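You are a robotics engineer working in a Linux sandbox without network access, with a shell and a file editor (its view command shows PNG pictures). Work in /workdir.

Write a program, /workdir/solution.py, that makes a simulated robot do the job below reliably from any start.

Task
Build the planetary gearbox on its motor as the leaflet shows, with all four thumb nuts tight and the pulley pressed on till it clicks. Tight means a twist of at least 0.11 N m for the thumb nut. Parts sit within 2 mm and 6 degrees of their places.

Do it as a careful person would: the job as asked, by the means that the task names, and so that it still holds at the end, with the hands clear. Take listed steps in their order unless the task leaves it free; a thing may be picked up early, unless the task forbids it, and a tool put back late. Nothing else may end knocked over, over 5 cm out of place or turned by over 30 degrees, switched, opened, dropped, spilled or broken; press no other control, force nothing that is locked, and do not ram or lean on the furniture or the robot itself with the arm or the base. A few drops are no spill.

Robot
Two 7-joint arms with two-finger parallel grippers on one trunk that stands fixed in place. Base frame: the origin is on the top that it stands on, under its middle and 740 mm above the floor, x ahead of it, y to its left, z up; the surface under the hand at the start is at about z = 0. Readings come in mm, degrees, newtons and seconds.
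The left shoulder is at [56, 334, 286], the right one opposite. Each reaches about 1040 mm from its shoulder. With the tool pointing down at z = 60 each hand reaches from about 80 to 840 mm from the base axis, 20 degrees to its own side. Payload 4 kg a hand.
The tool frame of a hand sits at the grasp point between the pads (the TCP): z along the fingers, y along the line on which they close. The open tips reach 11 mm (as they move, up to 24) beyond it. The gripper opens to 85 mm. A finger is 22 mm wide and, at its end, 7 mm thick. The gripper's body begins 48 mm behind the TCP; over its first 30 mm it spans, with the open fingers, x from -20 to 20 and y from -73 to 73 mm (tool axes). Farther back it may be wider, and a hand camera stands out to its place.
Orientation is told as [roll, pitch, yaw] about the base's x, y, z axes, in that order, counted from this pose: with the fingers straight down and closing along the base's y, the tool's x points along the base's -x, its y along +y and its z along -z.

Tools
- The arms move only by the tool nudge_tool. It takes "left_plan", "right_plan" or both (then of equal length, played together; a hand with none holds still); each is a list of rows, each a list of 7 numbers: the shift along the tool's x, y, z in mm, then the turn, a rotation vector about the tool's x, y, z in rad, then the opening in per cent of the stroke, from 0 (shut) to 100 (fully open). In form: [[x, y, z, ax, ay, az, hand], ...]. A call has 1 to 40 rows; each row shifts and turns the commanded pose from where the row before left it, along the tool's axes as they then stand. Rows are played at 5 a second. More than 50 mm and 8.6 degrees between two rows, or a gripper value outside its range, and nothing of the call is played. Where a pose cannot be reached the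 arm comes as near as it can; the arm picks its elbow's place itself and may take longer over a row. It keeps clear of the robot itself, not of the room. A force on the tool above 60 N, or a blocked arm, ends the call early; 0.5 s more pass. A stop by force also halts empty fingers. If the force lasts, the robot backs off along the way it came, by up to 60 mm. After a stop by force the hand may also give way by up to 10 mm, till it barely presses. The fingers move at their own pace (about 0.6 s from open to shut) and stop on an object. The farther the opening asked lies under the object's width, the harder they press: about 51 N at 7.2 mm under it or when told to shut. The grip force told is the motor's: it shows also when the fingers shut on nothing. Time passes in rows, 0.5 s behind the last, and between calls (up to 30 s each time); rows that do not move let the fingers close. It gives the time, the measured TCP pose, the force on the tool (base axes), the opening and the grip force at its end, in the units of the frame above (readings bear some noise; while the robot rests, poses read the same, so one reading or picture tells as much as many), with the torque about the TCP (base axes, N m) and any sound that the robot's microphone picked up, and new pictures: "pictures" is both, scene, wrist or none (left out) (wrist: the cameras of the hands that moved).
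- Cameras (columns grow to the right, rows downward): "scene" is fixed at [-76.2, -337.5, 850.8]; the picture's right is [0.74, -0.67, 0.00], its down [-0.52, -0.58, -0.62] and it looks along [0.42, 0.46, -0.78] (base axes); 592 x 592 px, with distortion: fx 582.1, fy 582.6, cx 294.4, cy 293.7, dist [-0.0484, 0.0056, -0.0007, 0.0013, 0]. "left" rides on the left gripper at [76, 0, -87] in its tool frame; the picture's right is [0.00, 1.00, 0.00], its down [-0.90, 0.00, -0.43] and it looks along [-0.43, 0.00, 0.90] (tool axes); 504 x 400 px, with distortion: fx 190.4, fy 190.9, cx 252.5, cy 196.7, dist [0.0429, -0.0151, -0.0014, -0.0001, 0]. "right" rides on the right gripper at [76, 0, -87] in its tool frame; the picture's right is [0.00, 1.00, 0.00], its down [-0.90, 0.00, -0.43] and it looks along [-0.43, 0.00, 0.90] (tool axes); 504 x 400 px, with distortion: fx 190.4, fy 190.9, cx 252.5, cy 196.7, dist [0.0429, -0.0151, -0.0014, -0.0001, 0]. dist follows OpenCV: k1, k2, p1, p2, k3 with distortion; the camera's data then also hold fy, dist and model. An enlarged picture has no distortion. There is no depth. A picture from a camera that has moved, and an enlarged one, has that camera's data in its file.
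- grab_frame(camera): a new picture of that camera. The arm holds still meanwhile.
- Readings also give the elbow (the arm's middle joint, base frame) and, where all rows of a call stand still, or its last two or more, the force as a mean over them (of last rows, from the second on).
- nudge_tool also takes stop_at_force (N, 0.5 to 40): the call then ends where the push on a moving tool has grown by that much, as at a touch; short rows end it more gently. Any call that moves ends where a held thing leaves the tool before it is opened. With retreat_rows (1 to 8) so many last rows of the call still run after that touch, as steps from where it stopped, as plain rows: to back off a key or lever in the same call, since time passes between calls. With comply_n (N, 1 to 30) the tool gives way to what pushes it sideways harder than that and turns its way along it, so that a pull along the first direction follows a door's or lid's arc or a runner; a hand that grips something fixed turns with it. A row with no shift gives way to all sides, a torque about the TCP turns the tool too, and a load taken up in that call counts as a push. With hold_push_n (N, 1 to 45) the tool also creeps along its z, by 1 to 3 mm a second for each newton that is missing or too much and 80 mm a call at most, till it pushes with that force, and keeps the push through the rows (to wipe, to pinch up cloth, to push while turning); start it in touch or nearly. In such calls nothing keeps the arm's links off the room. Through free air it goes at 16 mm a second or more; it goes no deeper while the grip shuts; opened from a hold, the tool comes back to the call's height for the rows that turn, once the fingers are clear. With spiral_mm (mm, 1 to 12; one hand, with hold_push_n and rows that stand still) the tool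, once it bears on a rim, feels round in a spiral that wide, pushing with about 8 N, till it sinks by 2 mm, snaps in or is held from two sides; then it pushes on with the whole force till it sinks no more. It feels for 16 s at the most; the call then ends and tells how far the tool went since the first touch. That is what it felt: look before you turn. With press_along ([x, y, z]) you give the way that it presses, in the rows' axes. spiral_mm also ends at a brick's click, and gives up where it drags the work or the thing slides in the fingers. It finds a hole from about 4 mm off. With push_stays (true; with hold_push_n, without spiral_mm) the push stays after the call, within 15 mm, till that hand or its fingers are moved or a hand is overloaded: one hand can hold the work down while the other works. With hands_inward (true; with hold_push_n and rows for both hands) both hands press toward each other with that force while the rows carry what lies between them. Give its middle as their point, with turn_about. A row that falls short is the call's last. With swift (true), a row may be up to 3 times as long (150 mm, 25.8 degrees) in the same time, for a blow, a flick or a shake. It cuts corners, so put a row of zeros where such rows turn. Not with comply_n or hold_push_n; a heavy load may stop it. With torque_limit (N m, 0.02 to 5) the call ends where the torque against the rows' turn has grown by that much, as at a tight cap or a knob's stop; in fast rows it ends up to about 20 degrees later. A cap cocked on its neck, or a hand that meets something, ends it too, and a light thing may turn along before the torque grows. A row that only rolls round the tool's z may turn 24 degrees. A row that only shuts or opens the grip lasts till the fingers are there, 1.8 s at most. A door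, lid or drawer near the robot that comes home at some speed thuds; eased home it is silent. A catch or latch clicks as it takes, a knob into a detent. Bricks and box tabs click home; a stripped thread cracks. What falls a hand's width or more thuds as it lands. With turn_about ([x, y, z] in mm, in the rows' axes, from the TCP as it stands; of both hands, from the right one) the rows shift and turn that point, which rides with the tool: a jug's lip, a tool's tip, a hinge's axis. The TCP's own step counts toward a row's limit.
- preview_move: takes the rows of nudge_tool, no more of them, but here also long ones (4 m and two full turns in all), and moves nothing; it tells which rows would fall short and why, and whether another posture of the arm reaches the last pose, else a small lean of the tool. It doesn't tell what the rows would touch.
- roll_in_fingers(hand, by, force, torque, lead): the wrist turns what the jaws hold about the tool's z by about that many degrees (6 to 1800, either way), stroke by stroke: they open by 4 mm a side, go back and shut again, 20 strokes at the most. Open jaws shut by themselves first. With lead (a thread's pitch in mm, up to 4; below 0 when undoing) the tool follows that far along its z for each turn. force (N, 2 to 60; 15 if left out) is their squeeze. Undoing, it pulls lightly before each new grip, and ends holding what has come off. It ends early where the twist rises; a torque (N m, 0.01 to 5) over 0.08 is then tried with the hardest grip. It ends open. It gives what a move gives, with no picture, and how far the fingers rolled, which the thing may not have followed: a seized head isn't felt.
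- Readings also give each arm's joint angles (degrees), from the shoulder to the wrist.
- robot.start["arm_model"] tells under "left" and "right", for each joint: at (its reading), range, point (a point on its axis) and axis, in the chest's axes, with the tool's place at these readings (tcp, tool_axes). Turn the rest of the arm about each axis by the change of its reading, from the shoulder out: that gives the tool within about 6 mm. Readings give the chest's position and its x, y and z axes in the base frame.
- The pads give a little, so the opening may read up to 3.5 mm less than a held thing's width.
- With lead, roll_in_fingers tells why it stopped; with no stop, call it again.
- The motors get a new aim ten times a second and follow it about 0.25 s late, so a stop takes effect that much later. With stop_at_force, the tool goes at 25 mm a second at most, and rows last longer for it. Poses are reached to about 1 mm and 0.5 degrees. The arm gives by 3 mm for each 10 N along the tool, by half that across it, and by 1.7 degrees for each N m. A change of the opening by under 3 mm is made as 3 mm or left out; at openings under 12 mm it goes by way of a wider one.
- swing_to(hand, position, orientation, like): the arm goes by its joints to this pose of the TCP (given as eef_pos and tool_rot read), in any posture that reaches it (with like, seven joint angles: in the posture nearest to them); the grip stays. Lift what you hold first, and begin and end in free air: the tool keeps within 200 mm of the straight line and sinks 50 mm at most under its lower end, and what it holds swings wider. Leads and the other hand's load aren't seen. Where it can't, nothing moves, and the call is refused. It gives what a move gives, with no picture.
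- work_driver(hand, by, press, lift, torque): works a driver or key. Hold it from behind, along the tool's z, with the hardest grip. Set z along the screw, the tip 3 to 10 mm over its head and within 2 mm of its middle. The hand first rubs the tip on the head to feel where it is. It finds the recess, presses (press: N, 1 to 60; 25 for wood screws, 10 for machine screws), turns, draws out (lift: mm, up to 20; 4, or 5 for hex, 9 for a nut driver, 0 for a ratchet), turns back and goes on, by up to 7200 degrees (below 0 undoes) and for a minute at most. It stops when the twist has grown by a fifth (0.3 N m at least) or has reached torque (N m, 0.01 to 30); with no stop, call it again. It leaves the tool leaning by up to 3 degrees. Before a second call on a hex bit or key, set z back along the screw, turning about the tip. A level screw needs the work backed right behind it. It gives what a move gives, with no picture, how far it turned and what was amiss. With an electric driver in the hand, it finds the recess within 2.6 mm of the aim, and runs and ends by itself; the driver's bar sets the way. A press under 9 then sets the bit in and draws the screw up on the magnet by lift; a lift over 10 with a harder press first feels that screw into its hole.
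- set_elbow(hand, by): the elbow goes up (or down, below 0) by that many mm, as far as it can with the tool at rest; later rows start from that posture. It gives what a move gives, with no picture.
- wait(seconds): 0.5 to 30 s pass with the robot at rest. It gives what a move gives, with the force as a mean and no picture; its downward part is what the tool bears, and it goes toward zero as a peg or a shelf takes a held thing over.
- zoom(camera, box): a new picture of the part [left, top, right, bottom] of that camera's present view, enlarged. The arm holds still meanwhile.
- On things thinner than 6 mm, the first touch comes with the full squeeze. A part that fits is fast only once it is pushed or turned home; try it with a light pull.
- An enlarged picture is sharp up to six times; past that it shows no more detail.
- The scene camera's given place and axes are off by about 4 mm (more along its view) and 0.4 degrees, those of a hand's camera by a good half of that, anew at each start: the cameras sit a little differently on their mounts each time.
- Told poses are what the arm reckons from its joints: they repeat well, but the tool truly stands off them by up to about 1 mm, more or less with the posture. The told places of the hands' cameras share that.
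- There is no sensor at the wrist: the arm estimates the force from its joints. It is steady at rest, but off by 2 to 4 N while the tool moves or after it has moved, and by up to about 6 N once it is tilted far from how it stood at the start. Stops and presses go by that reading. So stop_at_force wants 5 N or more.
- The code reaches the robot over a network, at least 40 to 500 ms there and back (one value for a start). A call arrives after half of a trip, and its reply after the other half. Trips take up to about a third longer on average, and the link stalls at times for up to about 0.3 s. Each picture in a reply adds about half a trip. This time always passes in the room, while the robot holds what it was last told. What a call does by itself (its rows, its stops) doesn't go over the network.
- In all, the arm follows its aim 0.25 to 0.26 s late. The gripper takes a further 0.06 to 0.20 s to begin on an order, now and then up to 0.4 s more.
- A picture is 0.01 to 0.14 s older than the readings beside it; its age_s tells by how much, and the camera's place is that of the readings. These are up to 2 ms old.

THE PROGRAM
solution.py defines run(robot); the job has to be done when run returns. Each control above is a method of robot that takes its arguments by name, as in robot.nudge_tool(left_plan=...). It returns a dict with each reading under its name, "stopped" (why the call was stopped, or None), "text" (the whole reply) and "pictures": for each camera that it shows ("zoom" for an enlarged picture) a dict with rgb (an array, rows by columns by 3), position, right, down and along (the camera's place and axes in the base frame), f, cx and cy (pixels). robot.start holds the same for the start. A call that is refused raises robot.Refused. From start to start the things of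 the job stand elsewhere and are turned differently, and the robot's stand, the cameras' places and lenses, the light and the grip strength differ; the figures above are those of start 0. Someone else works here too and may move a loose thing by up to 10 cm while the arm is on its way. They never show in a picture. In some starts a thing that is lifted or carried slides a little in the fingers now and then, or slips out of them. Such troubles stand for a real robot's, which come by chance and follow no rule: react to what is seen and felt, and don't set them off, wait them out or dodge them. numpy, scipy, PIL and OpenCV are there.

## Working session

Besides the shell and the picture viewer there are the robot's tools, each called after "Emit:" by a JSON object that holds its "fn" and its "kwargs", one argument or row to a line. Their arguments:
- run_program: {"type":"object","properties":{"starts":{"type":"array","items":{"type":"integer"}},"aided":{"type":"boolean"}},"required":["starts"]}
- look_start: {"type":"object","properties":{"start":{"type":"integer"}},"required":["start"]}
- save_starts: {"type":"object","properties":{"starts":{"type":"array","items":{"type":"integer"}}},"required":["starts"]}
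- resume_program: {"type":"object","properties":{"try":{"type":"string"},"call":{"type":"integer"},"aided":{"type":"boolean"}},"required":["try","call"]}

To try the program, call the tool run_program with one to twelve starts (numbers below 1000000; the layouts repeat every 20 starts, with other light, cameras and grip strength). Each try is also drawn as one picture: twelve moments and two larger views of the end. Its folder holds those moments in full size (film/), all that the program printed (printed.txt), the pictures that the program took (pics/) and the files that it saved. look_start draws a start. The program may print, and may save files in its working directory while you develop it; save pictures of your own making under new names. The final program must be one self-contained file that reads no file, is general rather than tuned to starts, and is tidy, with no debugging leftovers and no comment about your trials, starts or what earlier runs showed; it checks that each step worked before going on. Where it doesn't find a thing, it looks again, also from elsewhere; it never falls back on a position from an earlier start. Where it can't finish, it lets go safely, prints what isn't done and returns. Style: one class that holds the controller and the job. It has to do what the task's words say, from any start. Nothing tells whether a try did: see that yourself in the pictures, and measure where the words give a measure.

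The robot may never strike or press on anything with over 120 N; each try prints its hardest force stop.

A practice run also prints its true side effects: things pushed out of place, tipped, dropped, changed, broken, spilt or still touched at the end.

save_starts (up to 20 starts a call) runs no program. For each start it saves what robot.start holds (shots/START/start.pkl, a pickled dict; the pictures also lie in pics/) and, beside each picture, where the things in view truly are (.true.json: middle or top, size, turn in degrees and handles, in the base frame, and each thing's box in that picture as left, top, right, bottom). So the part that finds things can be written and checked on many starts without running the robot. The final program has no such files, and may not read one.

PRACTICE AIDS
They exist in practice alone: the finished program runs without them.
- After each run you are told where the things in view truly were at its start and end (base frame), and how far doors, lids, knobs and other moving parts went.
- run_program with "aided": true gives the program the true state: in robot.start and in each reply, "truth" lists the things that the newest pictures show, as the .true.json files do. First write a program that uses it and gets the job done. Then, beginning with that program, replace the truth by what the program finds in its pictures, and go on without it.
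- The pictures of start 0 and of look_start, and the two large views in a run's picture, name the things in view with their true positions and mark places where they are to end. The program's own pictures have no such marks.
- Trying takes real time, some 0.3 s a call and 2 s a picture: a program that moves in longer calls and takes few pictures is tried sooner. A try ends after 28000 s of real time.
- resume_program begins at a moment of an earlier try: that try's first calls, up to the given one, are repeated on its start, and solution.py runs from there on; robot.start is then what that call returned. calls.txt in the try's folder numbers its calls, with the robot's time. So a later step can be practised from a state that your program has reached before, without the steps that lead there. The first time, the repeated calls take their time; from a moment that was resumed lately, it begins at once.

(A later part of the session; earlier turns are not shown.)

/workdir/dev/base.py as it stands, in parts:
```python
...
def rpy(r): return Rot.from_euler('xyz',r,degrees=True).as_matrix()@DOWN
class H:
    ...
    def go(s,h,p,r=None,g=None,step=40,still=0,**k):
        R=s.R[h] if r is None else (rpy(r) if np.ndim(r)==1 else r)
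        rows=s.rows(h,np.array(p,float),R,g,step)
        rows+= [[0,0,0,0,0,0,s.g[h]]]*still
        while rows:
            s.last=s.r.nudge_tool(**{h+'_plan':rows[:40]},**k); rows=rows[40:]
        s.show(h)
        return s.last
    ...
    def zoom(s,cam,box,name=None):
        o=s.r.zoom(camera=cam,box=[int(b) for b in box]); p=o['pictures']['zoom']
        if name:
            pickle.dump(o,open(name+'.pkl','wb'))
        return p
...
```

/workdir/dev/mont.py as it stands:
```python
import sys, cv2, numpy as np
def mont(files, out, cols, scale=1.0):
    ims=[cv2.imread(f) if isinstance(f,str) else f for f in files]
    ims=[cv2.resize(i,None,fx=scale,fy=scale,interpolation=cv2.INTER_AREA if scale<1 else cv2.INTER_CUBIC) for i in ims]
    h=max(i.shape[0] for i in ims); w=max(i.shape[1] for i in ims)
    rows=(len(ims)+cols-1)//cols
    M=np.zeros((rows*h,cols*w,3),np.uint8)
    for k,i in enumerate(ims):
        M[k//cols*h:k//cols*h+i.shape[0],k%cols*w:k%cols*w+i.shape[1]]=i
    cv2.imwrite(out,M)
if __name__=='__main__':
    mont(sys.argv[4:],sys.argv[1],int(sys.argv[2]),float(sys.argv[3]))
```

Emit:
{"fn": "run_program", "kwargs": {
  "starts": [13],
  "aided": true
}}

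```text
start 13: the program ran to its end; ended at 15 s after 18 calls; force stops 0; side effects: none; picture: runs/003_start13/film.png
truly, at the start (base frame, mm): sun gear middle [383.0, 267.0, 9.0], turned -134.0 degrees; planet carrier middle [300.0, 252.0, 14.0], turned 168.0 degrees; ring gear middle [331.0, 118.0, 9.0], turned 85.0 degrees; planet gear middle [201.0, -10.0, 9.0], turned 106.0 degrees; planet gear middle [150.0, 122.0, 9.0], turned -64.0 degrees; planet gear middle [140.0, -23.0, 9.0], turned 9.0 degrees; output plate middle [199.0, 181.0, 17.0], turned -101.0 degrees; gearbox cover middle [165.0, -159.0, 12.0], turned 109.0 degrees; output bearing middle [310.0, -115.0, 15.0], turned -90.0 degrees; thumb nut middle [310.0, -249.0, 7.0], turned 126.0 degrees; thumb nut middle [363.0, -133.0, 7.0], turned -38.0 degrees; thumb nut middle [460.0, -146.0, 7.0], turned -133.0 degrees; thumb nut middle [251.0, -151.0, 7.0], turned -135.0 degrees; belt pulley middle [242.0, 67.0, 9.0], turned -9.0 degrees; leaflet middle [606.0, -22.0, 133.0], turned -89.0 degrees
truly, at the end (base frame, mm): sun gear middle [383.0, 267.0, 9.0], turned -134.0 degrees; planet carrier middle [300.0, 252.0, 14.0], turned 168.0 degrees; ring gear middle [331.0, 118.0, 9.0], turned 85.0 degrees; planet gear middle [201.0, -10.0, 9.0], turned 106.0 degrees; planet gear middle [150.0, 122.0, 9.0], turned -64.0 degrees; planet gear middle [140.0, -23.0, 9.0], turned 9.0 degrees; output plate middle [199.0, 181.0, 17.0], turned -101.0 degrees; gearbox cover middle [165.0, -159.0, 12.0], turned 109.0 degrees; output bearing middle [310.0, -115.0, 15.0], turned -90.0 degrees; thumb nut middle [310.0, -249.0, 7.0], turned 126.0 degrees; thumb nut middle [363.0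, -133.0, 7.0], turned -38.0 degrees; thumb nut middle [460.0, -146.0, 7.0], turned -133.0 degrees; thumb nut middle [251.0, -151.0, 7.0], turned -135.0 degrees; belt pulley middle [242.0, 67.0, 9.0], turned -9.0 degrees; leaflet middle [606.0, -22.0, 133.0], turned -89.0 degrees; spacer middle [430.0, -560.0, 9.0], turned -90.0 degrees
0. 420. 350.] pos [349.7, 420.0, 349.7] [-0.3, -0.2, 0.1] F [0.0, -1.6, 0.1] T [0.35, -0.01, 0.09] w 85.2 0.1 J [-93.4, 20.3, -98.7, 98.2, 19.9, 85.2, 172.3] stop None
t 4.5 right cmd [ 430. -250.  330.] pos [429.5, -250.9, 329.7] [0.1, -0.1, 0.1] F [0.0, -0.5, 1.1] T [0.05, -0.13, -0.05] w 85.2 0.0 J [-23.5, 13.9, -44.9, 90.7, 9.9, 79.5, 157.7] stop None
t 5.7 right cmd [ 430. -250.  330.] pos [429.7, -250.9, 329.5] [0.0, -20.1, -0.3] F [1.2, 0.3, 0.0] T [-0.22, 0.25, -0.12] w 85.2 0.0 J [-30.8, -3.8, -43.6, 108.4, 2.4, 54.8, 165.6] stop None
t 8.4 right cmd [490. -22. 290.] pos [490.2, -23.2, 290.5] [-0.1, -24.8, -0.2] F [0.4, -1.0, -0.2] T [0.05, 0.13, -0.21] w 85.2 0.1 J [15.2, 25.0, -44.5, 90.9, 43.2, 62.2, 107.0] stop None
t: 8.4
left_eef_pos: [350.1, 419.2, 350.1]
left_tool_rot: [0.0, -0.1, 0.1]
left_contact_force: [-0.7, -2.2, 1.6]
left_wrist_torque: [0.41, -0.06, 0.09]
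left_width: 85.2
left_grip_force: 0.0
left_joint angles: [-93.1, 20.1, -98.5, 98.1, 19.9, 85.2, 172.2]
left_elbow: [40.0, 467.9, 682.9]
right_eef_pos: [490.2, -23.2, 290.5]
right_tool_rot: [-0.1, -24.8, -0.2]
right_contact_force: [0.4, -1.0, -0.2]
right_wrist_torque: [0.05, 0.13, -0.21]
right_width: 85.2
right_grip_force: 0.1
right_joint angles: [15.2, 25.0, -44.5, 90.9, 43.2, 62.2, 107.0]
right_elbow: [228.9, -291.1, 669.1]
right joints allow a turn about the tool's z of: [360.0, -80.0]
chest position: [-0.1, -0.0, 285.8]
chest axes: [[1.0, 0.0, 0.0], [0.0, 1.0, 0.0], [0.0, 0.0, 1.0]]
{'position': array([384.6, -23.1, 337.5]), 'right': array([ 2.8e-03,  1.0e+00, -5.0e-04]), 'down': array([ 0.6399, -0.0015,  0.7684]), 'along': array([ 0.7685, -0.0025, -0.6399]), 'f': 383.0, 'cx': 247.0, 'cy': 268.8, 'age_s': 0.036, 'rgb': (396, 504, 3)}
t 9.7 right cmd [490.  60. 260.] pos [490.5, 58.7, 259.5] [-0.2, -24.7, -0.2] F [1.2, -0.9, 1.0] T [0.09, 0.17, -0.07] w 85.2 0.1 J [28.3, 34.4, -40.7, 81.9, 48.6, 66.2, 99.4] stop None
t 11.9 right cmd [490. -22. 260.] pos [490.2, -21.5, 259.2] [-0.1, -25.0, -0.1] F [-0.5, -0.3, 0.2] T [0.0, -0.13, -0.04] w 85.2 0.1 J [16.7, 26.6, -42.6, 94.5, 46.0, 58.0, 103.2] stop None
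t 13.3 right cmd [ 490. -130.  260.] pos [490.0, -130.7, 259.8] [0.1, -25.1, -0.1] F [-1.4, 0.5, 1.8] T [-0.05, 0.11, -0.03] w 85.2 0.0 J [-2.3, 17.2, -45.3, 106.9, 39.4, 47.1, 116.3] stop None
t 15.0 right cmd [ 430. -250.  330.] pos [430.4, -249.8, 329.4] [0.2, -0.5, 0.2] F [0.2, 0.7, 1.9] T [-0.31, -0.19, 0.0] w 85.2 0.1 J [-32.9, 17.6, -59.7, 90.7, 15.4, 80.1, 152.0] stop None
```

```bash
cd /workdir; ls runs/003_start13 runs/003_start13/pics; cat runs/003_start13/calls.txt | cut -c1-200; python3 - <<'E'
import cv2,glob,sys
sys.path.insert(0,'dev')
from mont import mont
f=sorted(glob.glob('runs/003_start13/pics/*.png'))
f=[x for x in f if 'zoom' in x]
mont([cv2.imread(x)[::-1,::-1] for x in f],'dev/m.png',3,1)
E
```

```text
runs/003_start13:
calls.txt
film
film.png
pics
printed.txt
solution.py

runs/003_start13/pics:
000_left.json
000_left.png
000_right.json
000_right.png
000_scene.json
000_scene.png
005_right.json
005_right.png
005_scene.json
005_scene.png
006_zoom.json
006_zoom.png
007_right.json
007_right.png
008_zoom.json
008_zoom.png
009_zoom.json
009_zoom.png
010_zoom.json
010_zoom.png
011_right.json
011_right.png
012_zoom.json
012_zoom.png
013_zoom.json
013_zoom.png
014_zoom.json
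014_zoom.png
015_right.json
015_right.png
016_zoom.json
016_zoom.png
018_zoom.json
018_zoom.png
019_zoom.json
019_zoom.png
020_right.json
020_right.png
020_scene.json
020_scene.png
1 3.4 s nudge_tool
2 4.5 s nudge_tool
3 5.7 s nudge_tool
4 8.4 s nudge_tool
5 8.5 s zoom
6 9.7 s nudge_tool
7 9.8 s zoom
8 9.9 s zoom
9 9.9 s zoom
10 11.9 s nudge_tool
11 12.0 s zoom
12 12.1 s zoom
13 12.1 s zoom
14 13.3 s nudge_tool
15 13.4 s zoom
16 13.5 s zoom
17 13.6 s zoom
18 15.0 s nudge_tool
```

View /workdir/dev/m.png

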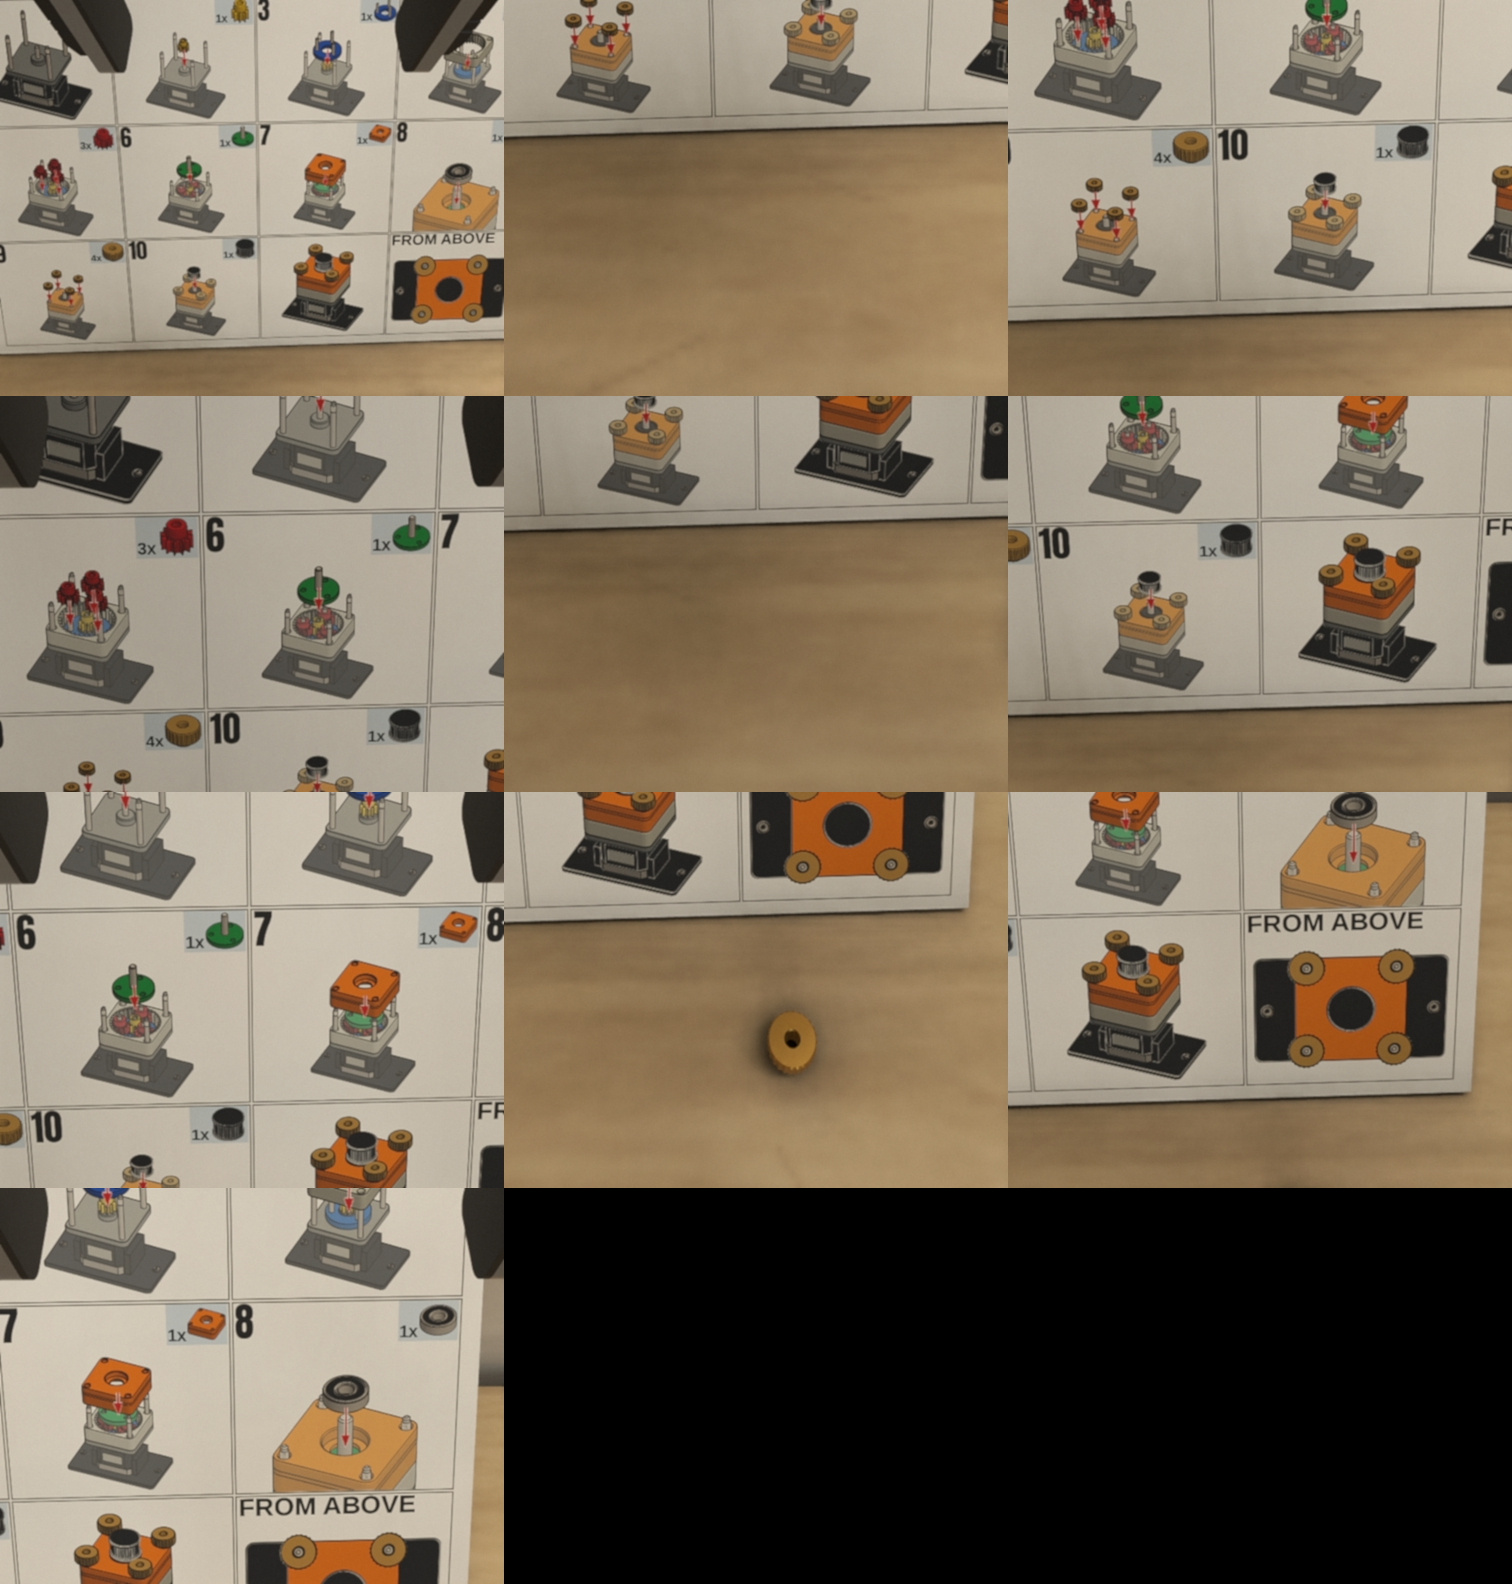

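```bash
cd /workdir; cat dev/base.py > solution.py; cat >> solution.py <<'E'
CAM=np.array([76.,0,-87]); ALONG=np.array([-0.431,0,0.902])
def view(h,hand,P,dist,pitch,yaw,name,half=42,off=0):
    R=rpy([0,pitch,yaw])
    a=np.radians(25.5-off); d=np.array([-np.sin(a),0,np.cos(a)])
    p=np.array(P)-R@(CAM+d*dist)
    o=h.go(hand,p,R,still=2)
    cam=p+R@CAM
    v=198.-190.9*np.tan(np.radians(off))
    h.zoom(hand,[252-half,v-half*0.8,252+half,v+half*0.8],name)
def run(robot):
    h=H(robot)
    th={}
    for t in robot.start['truth'] if isinstance(robot.start['truth'],list) else []:
        print(t)
    h.go('left',[350,420,350])
    for i,y in enumerate((130,30,-70,-170)):
        view(h,'right',[640,y,195],230,-25,0,f'leaf{i}',half=50,off=10)
    h.go('right',[400,-100,300],[0,0,0])
    parts={'motor':(310,0,60),'ring':(331,118,9),'planet':(201,-10,9),'cover':(165,-159,12),'bearing':(310,-115,15),'nut':(310,-249,7),'pulley':(242,67,9)}
    for k,P in parts.items():
        big=k in('motor','ring','cover')
        h.go('right',[h.p['right'][0],h.p['right'][1],200])
        view(h,'right',P,190 if big else 160,25.5,0,k+'_top',half=42 if big else 28)
        view(h,'right',P,190 if big else 170,-20,0,k+'_side',half=42 if big else 28)
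    h.go('right',[400,-250,300],[0,0,0])
    parts={'sun':(383,267,9),'carrier':(300,252,14),'plate':(199,181,17)}
    for k,P in parts.items():
        h.go('left',[h.p['left'][0],h.p['left'][1],200])
        view(h,'left',P,160,25.5,0,k+'_top',half=32)
        view(h,'left',P,170,-20,0,k+'_side',half=32)
    h.go('left',[350,420,350],[0,0,0])
E
```

```text
(no output)
```

Emit:
{"fn": "run_program", "kwargs": {
  "starts": [13],
  "aided": true
}}

```text
start 13: the program ran to its end; ended at 76 s after 62 calls; force stops 1, the hardest at 72 N; side effects: none; picture: runs/004_start13/film.png
truly, at the start (base frame, mm): sun gear middle [383.0, 267.0, 9.0], turned -134.0 degrees; planet carrier middle [300.0, 252.0, 14.0], turned 168.0 degrees; ring gear middle [331.0, 118.0, 9.0], turned 85.0 degrees; planet gear middle [201.0, -10.0, 9.0], turned 106.0 degrees; planet gear middle [150.0, 122.0, 9.0], turned -64.0 degrees; planet gear middle [140.0, -23.0, 9.0], turned 9.0 degrees; output plate middle [199.0, 181.0, 17.0], turned -101.0 degrees; gearbox cover middle [165.0, -159.0, 12.0], turned 109.0 degrees; output bearing middle [310.0, -115.0, 15.0], turned -90.0 degrees; thumb nut middle [310.0, -249.0, 7.0], turned 126.0 degrees; thumb nut middle [363.0, -133.0, 7.0], turned -38.0 degrees; thumb nut middle [460.0, -146.0, 7.0], turned -133.0 degrees; thumb nut middle [251.0, -151.0, 7.0], turned -135.0 degrees; belt pulley middle [242.0, 67.0, 9.0], turned -9.0 degrees; leaflet middle [606.0, -22.0, 133.0], turned -89.0 degrees
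truly, at the end (base frame, mm): sun gear middle [383.0, 267.0, 9.0], turned -134.0 degrees; planet carrier middle [300.0, 252.0, 14.0], turned 168.0 degrees; ring gear middle [331.0, 118.0, 9.0], turned 85.0 degrees; planet gear middle [201.0, -10.0, 9.0], turned 106.0 degrees; planet gear middle [150.0, 122.0, 9.0], turned -64.0 degrees; planet gear middle [140.0, -23.0, 9.0], turned 9.0 degrees; output plate middle [199.0, 181.0, 17.0], turned -101.0 degrees; gearbox cover middle [165.0, -159.0, 12.0], turned 109.0 degrees; output bearing middle [310.0, -115.0, 15.0], turned -90.0 degrees; thumb nut middle [310.0, -249.0, 7.0], turned 126.0 degrees; thumb nut middle [363.0, -133.0, 7.0], turned -38.0 degrees; thumb nut middle [460.0, -146.0, 7.0], turned -133.0 degrees; thumb nut middle [251.0, -151.0, 7.0], turned -135.0 degrees; belt pulley middle [242.0, 67.0, 9.0], turned -9.0 degrees; leaflet middle [613.0, -23.0, 133.0], turned -87.0 degrees; spacer middle [430.0, -560.0, 9.0], turned -90.0 degrees
t hand): the arm was blocked (hand on something outside); the commanded pose is now the measured one
t 53.0 right cmd [221.9  67.   72.4] pos [248.1, 22.3, 97.3] [-6.8, 1.3, 7.7] F [-1.2, 1.2, 0.5] T [-0.09, -0.2, -0.06] w 85.2 0.2 J [47.8, 35.1, -23.6, 105.5, 20.4, 50.3, 105.3] stop None
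t 55.9 right cmd [ 400. -250.  300.] pos [533.4, -238.8, 282.2] [-7.2, 21.3, 5.3] F [-1.2, 3.0, 1.3] T [-0.64, -0.29, 0.12] w 85.2 0.1 J [3.8, 44.7, -23.9, 51.8, 17.4, 108.7, 164.2] stop None
t 57.2 left cmd [350. 420. 200.] pos [349.6, 419.3, 199.7] [-0.1, 0.1, 0.1] F [-1.3, -0.3, 0.8] T [0.04, -0.12, 0.21] w 85.2 0.1 J [-77.4, 36.8, -90.0, 118.8, 40.4, 67.4, 149.2] stop None
t 59.4 left cmd [414.1 267.   57.8] pos [413.6, 266.2, 57.4] [0.3, 25.6, 0.1] F [-1.3, -0.3, 2.3] T [0.1, -0.17, 0.14] w 85.2 0.1 J [-24.9, 62.2, -59.4, 95.5, 40.0, 76.9, 132.7] stop None
t 62.2 left cmd [362.9 267.   72.4] pos [365.6, 267.0, 71.9] [0.0, -17.4, 0.1] F [0.1, -0.3, -1.0] T [0.06, 0.17, 0.0] w 85.2 0.0 J [-24.8, 35.9, -57.1, 144.8, 97.5, 36.3, 64.4] stop None
t 63.8 left cmd [362.9 267.  200. ] pos [371.1, 266.5, 199.6] [0.1, -17.6, 0.0] F [-0.8, -1.6, -1.1] T [0.17, -0.07, 0.12] w 85.2 0.1 J [-58.6, 28.2, -98.3, 131.6, 53.5, 50.6, 107.8] stop None
t 65.9 left cmd [331.1 252.   62.8] pos [333.1, 251.6, 63.6] [-0.1, 27.8, 0.0] F [0.6, 0.8, 0.8] T [0.07, 0.26, 0.43] w 85.2 0.0 J [-28.1, 62.5, -66.3, 109.1, 41.3, 73.2, 121.4] stop None
t 67.6 left cmd [279.9 252.   77.4] pos [294.0, 251.7, 76.6] [0.2, -6.7, 0.2] F [-0.6, -1.2, -0.5] T [0.32, -0.03, 0.03] w 85.2 0.1 J [-24.2, 32.8, -62.6, 145.1, 72.1, 34.4, 80.4] stop None
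t 69.1 left cmd [279.9 252.  200. ] pos [323.0, 251.7, 196.1] [0.1, -6.8, 0.2] F [-0.8, -1.8, -0.5] T [0.21, -0.07, -0.01] w 85.2 0.1 J [-53.9, 29.1, -97.5, 128.7, 41.0, 57.5, 113.0] stop None
t 71.2 left cmd [230.1 181.   65.8] pos [243.4, 180.8, 76.4] [0.2, 38.9, 0.2] F [-3.0, 0.2, 2.2] T [0.08, -0.39, 0.25] w 85.2 0.1 J [-17.5, 64.2, -65.4, 113.1, 30.9, 69.4, 113.9] stop None
t 73.8 left cmd [178.9 181.   80.4] pos [202.0, 179.7, 101.3] [0.3, -2.7, 0.2] F [-0.2, -0.7, -0.6] T [0.06, -0.01, 0.11] w 85.2 0.2 J [-8.2, 40.5, -86.3, 145.1, 60.9, 51.4, 54.8] stop None
t 75.7 left cmd [350. 420. 350.] pos [314.9, 288.3, 200.1] [0.3, 7.0, -1.1] F [-5.8, -3.5, -7.8] T [0.5, -0.25, 0.19] w 85.2 0.1 J [-47.1, 55.8, -106.5, 120.3, 46.0, 87.5, 104.8] stop stopped in row 6 (left hand): the arm was blocked (upper arm on something outside); the commanded pose is now the measured one
```

```bash
cd /workdir; cut -c1-330 runs/004_start13/printed.txt | head -60; python3 - <<'E'
import cv2,glob,sys,pickle
sys.path.insert(0,'dev')
from mont import mont
L=lambda n: pickle.load(open(f'runs/004_start13/{n}.pkl','rb'))['pictures']['zoom']['rgb'][::-1,::-1,::-1].copy()
import os
print(os.listdir('runs/004_start13'))
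mont([L(f'leaf{i}') for i in range(4)]+[L(k+s) for k in ('motor','ring','planet','cover') for s in ('_top','_side')],'dev/m.png',4,1)
E
```

```text
{'name': 'sun gear', 'centre': [383.0, 267.0, 9.0], 'size': [16.0, 16.0, 17.0], 'yaw': -134.0, 'tilt': 0, 'foot_top_z': [0.0, 17.0]}
{'name': 'planet carrier', 'centre': [300.0, 252.0, 14.0], 'size': [43.0, 43.0, 28.0], 'yaw': 168.0, 'tilt': 0, 'foot_top_z': [0.0, 28.0]}
{'name': 'ring gear', 'centre': [331.0, 118.0, 9.0], 'size': [60.0, 60.0, 17.0], 'yaw': 85.0, 'tilt': 0, 'foot_top_z': [0.0, 17.0]}
{'name': 'planet gear', 'centre': [201.0, -10.0, 9.0], 'size': [21.0, 21.0, 17.0], 'yaw': 106.0, 'tilt': 0, 'foot_top_z': [0.0, 17.0]}
{'name': 'planet gear', 'centre': [150.0, 122.0, 9.0], 'size': [21.0, 21.0, 17.0], 'yaw': -64.0, 'tilt': 0, 'foot_top_z': [0.0, 17.0]}
{'name': 'planet gear', 'centre': [140.0, -23.0, 9.0], 'size': [21.0, 21.0, 17.0], 'yaw': 9.0, 'tilt': 0, 'foot_top_z': [0.0, 17.0]}
{'name': 'output plate', 'centre': [199.0, 181.0, 17.0], 'size': [43.0, 43.0, 33.0], 'yaw': -101.0, 'tilt': 0, 'foot_top_z': [0.0, 33.0]}
{'name': 'gearbox cover', 'centre': [165.0, -159.0, 12.0], 'size': [60.0, 60.0, 23.0], 'yaw': 109.0, 'tilt': 0, 'foot_top_z': [0.0, 23.0]}
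{'name': 'output bearing', 'centre': [310.0, -115.0, 15.0], 'size': [24.0, 24.0, 7.0], 'yaw': -90.0, 'tilt': 0, 'foot_top_z': [11.0, 18.0]}
{'name': 'thumb nut', 'centre': [310.0, -249.0, 7.0], 'size': [20.0, 20.0, 13.0], 'yaw': 126.0, 'tilt': 0, 'foot_top_z': [0.0, 13.0]}
{'name': 'thumb nut', 'centre': [363.0, -133.0, 7.0], 'size': [20.0, 20.0, 13.0], 'yaw': -38.0, 'tilt': 0, 'foot_top_z': [0.0, 13.0]}
{'name': 'thumb nut', 'centre': [460.0, -146.0, 7.0], 'size': [20.0, 20.0, 13.0], 'yaw': -133.0, 'tilt': 0, 'foot_top_z': [0.0, 13.0]}
{'name': 'thumb nut', 'centre': [251.0, -151.0, 7.0], 'size': [20.0, 20.0, 13.0], 'yaw': -135.0, 'tilt': 0, 'foot_top_z': [0.0, 13.0]}
{'name': 'belt pulley', 'centre': [242.0, 67.0, 9.0], 'size': [26.0, 26.0, 18.0], 'yaw': -9.0, 'tilt': 0, 'foot_top_z': [0.0, 19.0]}
{'name': 'leaflet', 'centre': [606.0, -22.0, 133.0], 'size': [420.0, 193.0, 265.0], 'yaw': -89.0, 'tilt': 0, 'foot_top_z': [0.0, 265.0]}
t 3.4 left cmd [350. 420. 350.] pos [349.7, 420.0, 349.7] [-0.3, -0.2, 0.1] F [0.0, -1.6, 0.1] T [0.35, -0.01, 0.09] w 85.2 0.1 J [-93.4, 20.3, -98.7, 98.2, 19.9, 85.2, 172.3] stop None
t 6.1 right cmd [596.3 130.  323.2] pos [596.2, 129.5, 323.4] [-0.2, -24.8, 0.0] F [0.6, -0.6, 1.1] T [-0.02, 0.24, -0.11] w 85.2 0.0 J [38.9, 48.7, -31.9, 38.9, 44.7, 83.6, 121.6] stop None
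t 7.8 right cmd [596.3  30.  323.2] pos [596.1, 29.8, 323.3] [0.2, -25.0, -0.3] F [-1.4, -0.4, -0.6] T [-0.01, -0.13, -0.08] w 85.2 0.1 J [24.8, 37.0, -34.4, 62.5, 41.2, 72.0, 120.7] stop None
t 9.4 right cmd [596.3 -70.  323.2] pos [596.2, -69.9, 323.5] [0.2, -25.0, -0.3] F [0.0, -1.4, 1.3] T [0.0, 0.06, 0.1] w 85.2 0.0 J [10.5, 28.8, -36.7, 76.5, 37.0, 63.7, 126.8] stop None
t 11.0 right cmd [ 596.3 -170.   323.2] pos [596.3, -170.1, 323.0] [0.2, -25.1, -0.3] F [0.7, 0.0, 1.0] T [-0.07, 0.27, -0.19] w 85.2 0.0 J [-5.2, 22.8, -39.0, 85.8, 31.4, 56.7, 137.9] stop None
t 13.1 right cmd [ 400. -100.  300.] pos [399.4, -99.2, 299.8] [0.0, -0.3, 0.0] F [0.9, -0.5, 1.9] T [0.02, 0.08, -0.11] w 85.2 0.1 J [1.4, 20.3, -45.7, 89.6, 15.1, 76.2, 131.0] stop None
t 14.2 right cmd [ 400. -100.  200.] pos [399.8, -99.7, 199.8] [-0.1, -0.2, 0.0] F [-1.1, 0.0, 1.7] T [-0.02, -0.17, 0.07] w 85.2 0.1 J [3.9, 26.5, -42.8, 101.6, 20.7, 60.0, 125.7] stop None
t 16.0 right cmd [341.1   0.  138.8] pos [341.4, 0.9, 138.4] [0.0, 25.4, -0.1] F [-0.6, 2.2, 2.0] T [-0.36, -0.34, 0.1] w 85.2 0.0 J [14.9, 49.1, -43.5, 84.0, 12.1, 73.8, 123.2] stop None
t 18.3 right cmd [275.7   0.  137.4] pos [276.3, 1.0, 137.5] [-0.1, -20.1, -0.1] F [-0.2, 0.2, 0.1] T [-0.14, -0.03, -0.1] w 85.2 0.0 J [58.4, 23.1, -17.0, 119.8, 42.4, 40.4, 72.6] stop None
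t 19.3 right cmd [275.7   0.  200. ] pos [275.5, 0.6, 200.7] [0.0, -20.1, 0.0] F [-1.0, 0.6, 0.9] T [0.05, -0.17, -0.03] w 85.2 0.1 J [54.2, 16.2, -21.4, 114.5, 33.8, 49.9, 83.3] stop None
t 21.5 right cmd [362.1 118.   87.8] pos [363.0, 118.8, 87.9] [-0.2, 25.5, 0.0] F [0.2, 0.5, 1.6] T [-0.23, -0.19, 0.16] w 85.2 0.1 J [32.6, 60.6, -31.6, 61.4, 7.2, 78.7, 124.2] stop None
t 23.7 right cmd [296.7 118.   86.4] pos [297.0, 118.5, 86.6] [0.1, -20.2, -0.1] F [0.5, -0.1, 0.9] T [-0.13, 0.22, -0.07] w 85.2 0.1 J [70.8, 38.6, -4.2, 100.7, 35.2, 40.5, 78.8] stop None
t 25.0 right cmd [296.7 118.  200. ] pos [296.5, 118.4, 200.8] [0.1, -20.1, 0.0] F [-0.5, -0.1, -0.6] T [-0.14, 0.03, -0.14] w 85.2 0.1 J [67.0, 28.8, -9.9, 93.2, 29.3, 56.6, 88.4] stop None
t 27.1 right cmd [232.1 -10.   57.8] pos [232.5, -8.9, 57.8] [-0.1, 25.3, 0.0] F [0.2, 1.4, 1.2] T [-0.36, -0.22, 0.01] w 85.2 0.1 J [28.1, 44.8, -27.6, 106.2, -0.4, 48.9, 129.1] stop None
t 29.5 right cmd [180.9 -10.   72.4] pos [181.4, -8.6, 72.5] [0.1, -19.8, -0.3] F [0.8, 0.7, 0.0] T [-0.06, 0.19, -0.11] w 85.2 0.1 J [98.5, 29.1, 15.5, 129.3, 31.5, 24.0, 65.6] stop None
t 30.9 right cmd [180.9 -10.  200. ] pos [180.5, -9.2, 200.7] [0.2, -19.7, -0.3] F [-0.6, -1.6, -0.3] T [0.16, 0.09, 0.02] w 85.2 0.1 J [93.7, 11.3, 8.0, 119.8, 23.9, 50.0, 78.2] stop None
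t 33.4 right cmd [ 196.1 -159.    90.8] pos [196.1, -157.3, 90.2] [0.1, 25.5, 0.0] F [0.1, 1.6, 0.0] T [-0.22, -0.07, 0.28] w 85.2 0.1 J [19.2, 29.1, -17.3, 128.6, -9.1, 44.6, 151.7] stop None
t 35.1 right cmd [ 130.7 -159.    89.4] pos [164.6, -157.4, 89.6] [0.1, 3.2, -0.1] F [0.2, 0.9, 0.7] T [-0.21, -0.03, 0.01] w 85.2 0.0 J [34.4, 15.9, -23.9, 145.1, 9.7, 22.2, 113.2] stop None
t 36.4 right cmd [ 130.7 -159.   200. ] pos [207.8, -157.2, 192.0] [0.2, 3.1, -0.2] F [-0.7, 0.8, 0.4] T [-0.29, -0.25, 0.01] w 85.2 0.0 J [18.0, 0.8, -27.8, 130.1, -2.6, 51.1, 135.6] stop None
t 38.7 right cmd [ 341.1 -115.    63.8] pos [332.6, -118.3, 14.7] [-0.3, 53.5, 1.0] F [-14.5, 1.6, 48.6] T [0.07, -0.23, -0.06] w 85.9 2.6 J [10.6, 68.9, -22.4, 78.3, -1.0, 84.3, 152.8] stop None
t 41.0 right cmd [ 289.9 -115.    78.4] pos [306.8, -113.1, 16.9] [0.0, 3.3, 0.0] F [1.8, -0.1, -0.5] T [-0.12, 0.42, -0.03] w 85.2 0.0 J [31.4, 36.8, -10.5, 126.2, 12.1, 20.4, 128.5] stop None
t 42.5 right cmd [ 289.9 -115.   200. ] pos [354.8, -113.0, 129.5] [0.0, 3.2, 0.0] F [-1.6, -1.2, 1.0] T [0.08, -0.28, -0.01] w 85.2 0.0 J [22.4, 24.9, -16.3, 113.6, 6.8, 45.1, 137.7] stop None
t 44.4 right cmd [ 341.1 -249.    55.8] pos [348.8, -222.9, 15.0] [2.1, 45.0, 1.5] F [0.9, -0.5, 8.2] T [-0.35, -0.37, 0.02] w 85.9 1.8 J [-0.5, 60.9, -19.7, 90.6, 4.9, 74.2, 161.1] stop stopped in row 7 (right hand): the force on the tool passed its limit at 72 N (the readings are from after the stop); the commanded pose is now
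t 46.7 right cmd [ 289.9 -249.    70.4] pos [304.3, -221.4, 45.0] [1.4, -0.7, 0.0] F [0.1, 0.5, 0.5] T [-0.03, -0.02, -0.07] w 85.2 0.1 J [13.5, 27.7, -11.7, 139.9, 21.0, 12.4, 135.7] stop None
t 48.1 right cmd [ 289.9 -249.   200. ] pos [347.1, -224.8, 166.6] [1.4, -0.7, 0.0] F [-0.5, 0.0, 0.2] T [-0.1, -0.11, 0.03] w 85.2 0.0 J [-5.6, 12.9, -28.6, 123.7, 7.4, 44.0, 152.4] stop None
t 50.8 right cmd [273.1  67.   57.8] pos [289.5, 24.3, 65.1] [-10.0, 46.7, 0.9] F [0.9, -0.4, 6.8] T [-0.33, -0.31, 0.44] w 85.2 0.8 J [28.2, 66.9, -31.0, 67.8, 1.5, 89.8, 132.4] stop stopped in row 11 (right hand): the arm was blocked (hand on something outside); the commanded pose is now the measured one
t 53.0 right cmd [221.9  67.   72.4] pos [248.1, 22.3, 97.3] [-6.8, 1.3, 7.7] F [-1.2, 1.2, 0.5] T [-0.09, -0.2, -0.06] w 85.2 0.2 J [47.8, 35.1, -23.6, 105.5, 20.4, 50.3, 105.3] stop None
t 55.9 right cmd [ 400. -250.  300.] pos [533.4, -238.8, 282.2] [-7.2, 21.3, 5.3] F [-1.2, 3.0, 1.3] T [-0.64, -0.29, 0.12] w 85.2 0.1 J [3.8, 44.7, -23.9, 51.8, 17.4, 108.7, 164.2] stop None
t 57.2 left cmd [350. 420. 200.] pos [349.6, 419.3, 199.7] [-0.1, 0.1, 0.1] F [-1.3, -0.3, 0.8] T [0.04, -0.12, 0.21] w 85.2 0.1 J [-77.4, 36.8, -90.0, 118.8, 40.4, 67.4, 149.2] stop None
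t 59.4 left cmd [414.1 267.   57.8] pos [413.6, 266.2, 57.4] [0.3, 25.6, 0.1] F [-1.3, -0.3, 2.3] T [0.1, -0.17, 0.14] w 85.2 0.1 J [-24.9, 62.2, -59.4, 95.5, 40.0, 76.9, 132.7] stop None
t 62.2 left cmd [362.9 267.   72.4] pos [365.6, 267.0, 71.9] [0.0, -17.4, 0.1] F [0.1, -0.3, -1.0] T [0.06, 0.17, 0.0] w 85.2 0.0 J [-24.8, 35.9, -57.1, 144.8, 97.5, 36.3, 64.4] stop None
t 63.8 left cmd [362.9 267.  200. ] pos [371.1, 266.5, 199.6] [0.1, -17.6, 0.0] F [-0.8, -1.6, -1.1] T [0.17, -0.07, 0.12] w 85.2 0.1 J [-58.6, 28.2, -98.3, 131.6, 53.5, 50.6, 107.8] stop None
t 65.9 left cmd [331.1 252.   62.8] pos [333.1, 251.6, 63.6] [-0.1, 27.8, 0.0] F [0.6, 0.8, 0.8] T [0.07, 0.26, 0.43] w 85.2 0.0 J [-28.1, 62.5, -66.3, 109.1, 41.3, 73.2, 121.4] stop None
t 67.6 left cmd [279.9 252.   77.4] pos [294.0, 251.7, 76.6] [0.2, -6.7, 0.2] F [-0.6, -1.2, -0.5] T [0.32, -0.03, 0.03] w 85.2 0.1 J [-24.2, 32.8, -62.6, 145.1, 72.1, 34.4, 80.4] stop None
t 69.1 left cmd [279.9 252.  200. ] pos [323.0, 251.7, 196.1] [0.1, -6.8, 0.2] F [-0.8, -1.8, -0.5] T [0.21, -0.07, -0.01] w 85.2 0.1 J [-53.9, 29.1, -97.5, 128.7, 41.0, 57.5, 113.0] stop None
t 71.2 left cmd [230.1 181.   65.8] pos [243.4, 180.8, 76.4] [0.2, 38.9, 0.2] F [-3.0, 0.2, 2.2] T [0.08, -0.39, 0.25] w 85.2 0.1 J [-17.5, 64.2, -65.4, 113.1, 30.9, 69.4, 113.9] stop None
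t 73.8 left cmd [178.9 181.   80.4] pos [202.0, 179.7, 101.3] [0.3, -2.7, 0.2] F [-0.2, -0.7, -0.6] T [0.06, -0.01, 0.11] w 85.2 0.2 J [-8.2, 40.5, -86.3, 145.1, 60.9, 51.4, 54.8] stop None
t 75.7 left cmd [350. 420. 350.] pos [314.9, 288.3, 200.1] [0.3, 7.0, -1.1] F [-5.8, -3.5, -7.8] T [0.5, -0.25, 0.19] w 85.2 0.1 J [-47.1, 55.8, -106.5, 120.3, 46.0, 87.5, 104.8] stop stopped in row 6 (left hand): the arm was blocked (upper arm on something outside); the commanded pose is now the measured one
['nut_top.pkl', 'bearing_side.pkl', 'film', 'cover_side.pkl', 'ring_side.pkl', 'calls.txt', 'solution.py', 'pulley_side.pkl', 'leaf2.pkl', 'carrier_top.pkl', 'nut_side.pkl', 'sun_top.pkl', 'sun_side.pkl', 'leaf1.pkl', 'cover_top.pkl', 'plate_side.pkl', 'planet_top.pkl', 'ring_top.pkl', 'printed.txt', 'leaf0.pkl', 'plate_top.pkl', 'pics', 'pulley_top.pkl', 'leaf3.pkl', 'carrier_side.pkl', 'planet_side.pkl', 'motor_top.pkl', 'motor_side.pkl', 'film.png', 'bearing_top.pkl']
```

View /workdir/dev/m.png

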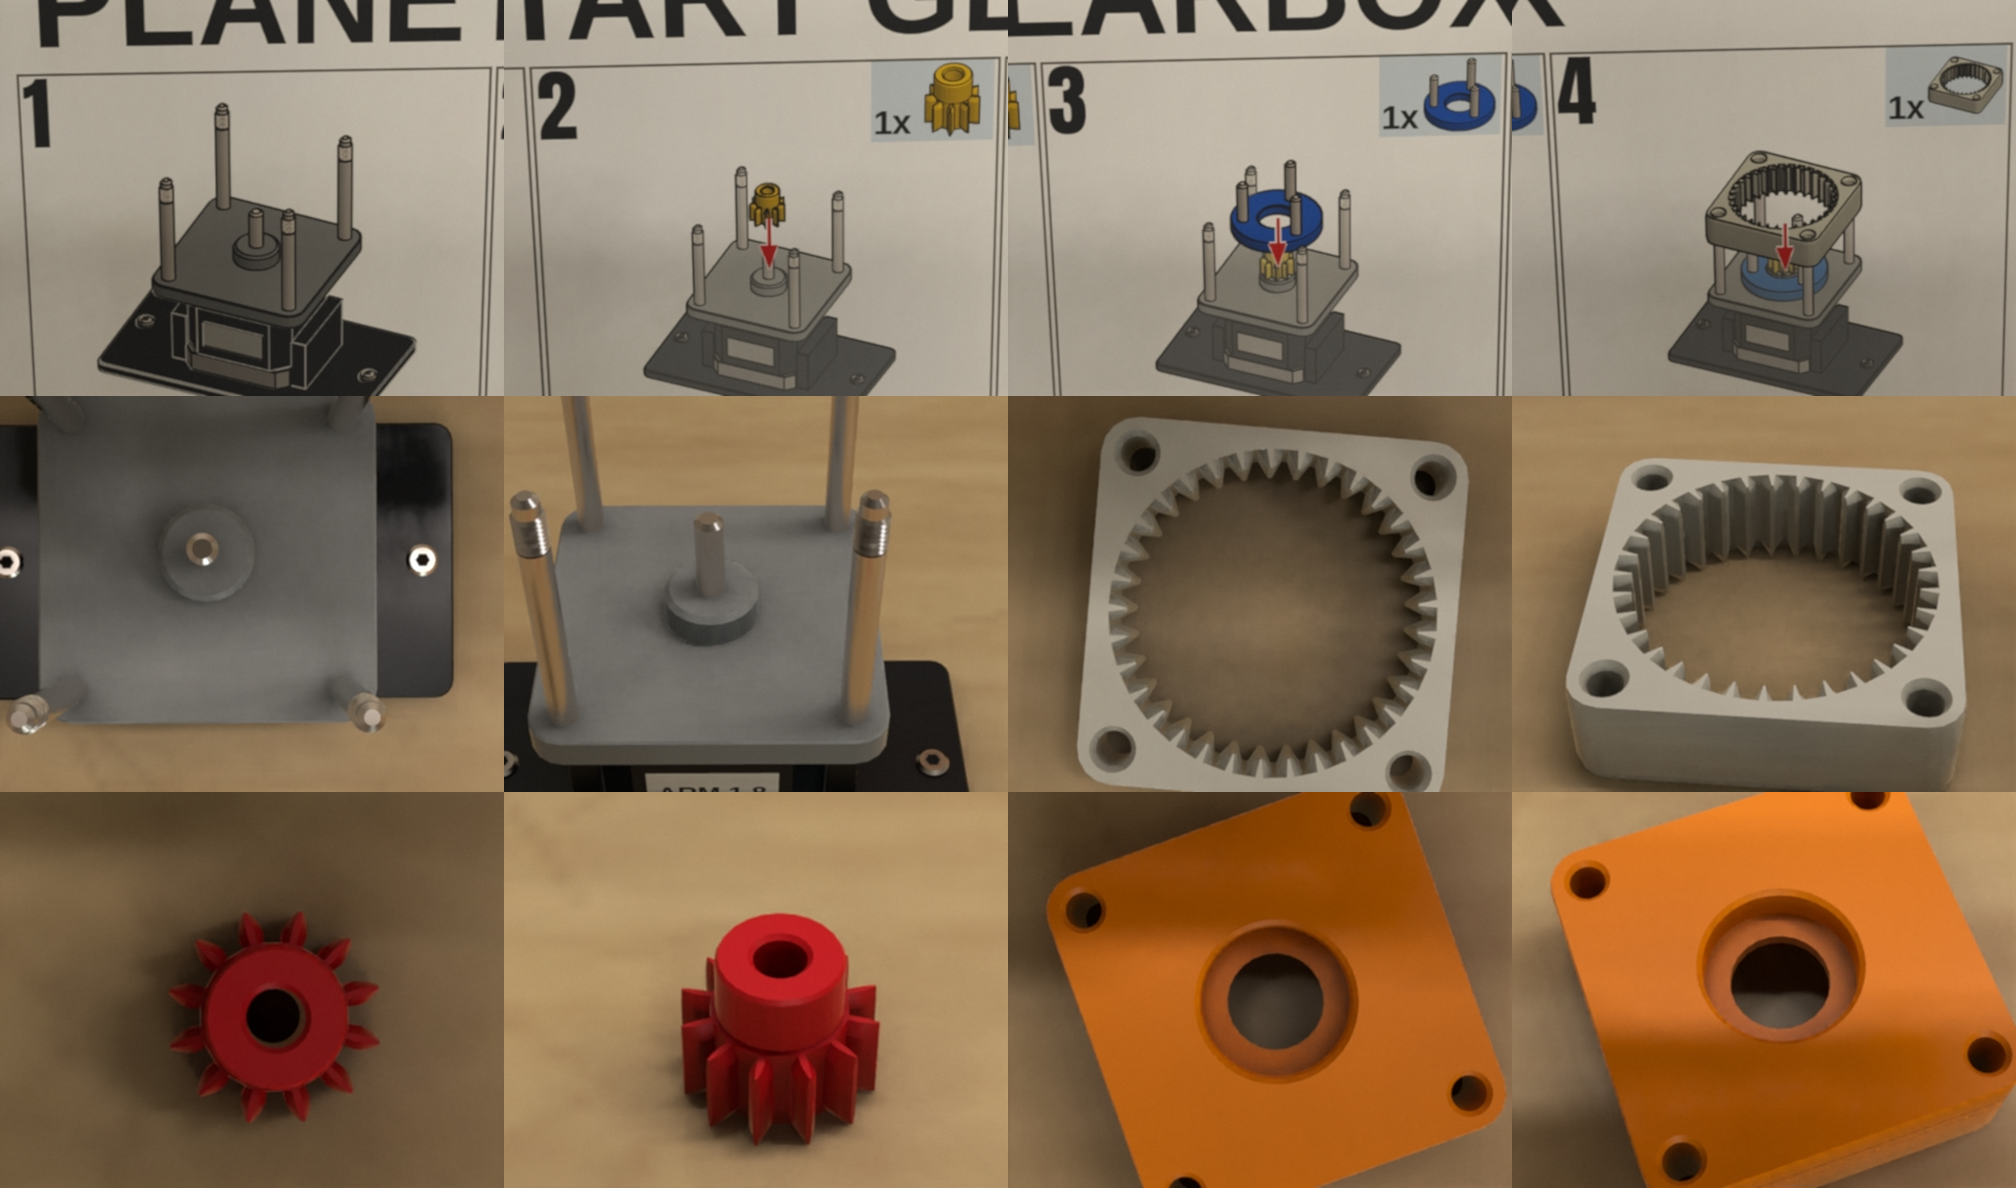

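```bash
cd /workdir; python3 - <<'E'
import cv2,glob,sys,pickle
sys.path.insert(0,'dev')
from mont import mont
L=lambda n: pickle.load(open(f'runs/004_start13/{n}.pkl','rb'))['pictures']['zoom']['rgb'][::-1,::-1,::-1].copy()
mont([L(k+s) for k in ('sun','carrier','plate','bearing','nut','pulley') for s in ('_top','_side')],'dev/m.png',4,0.8)
E
```

```text
(no output)
```

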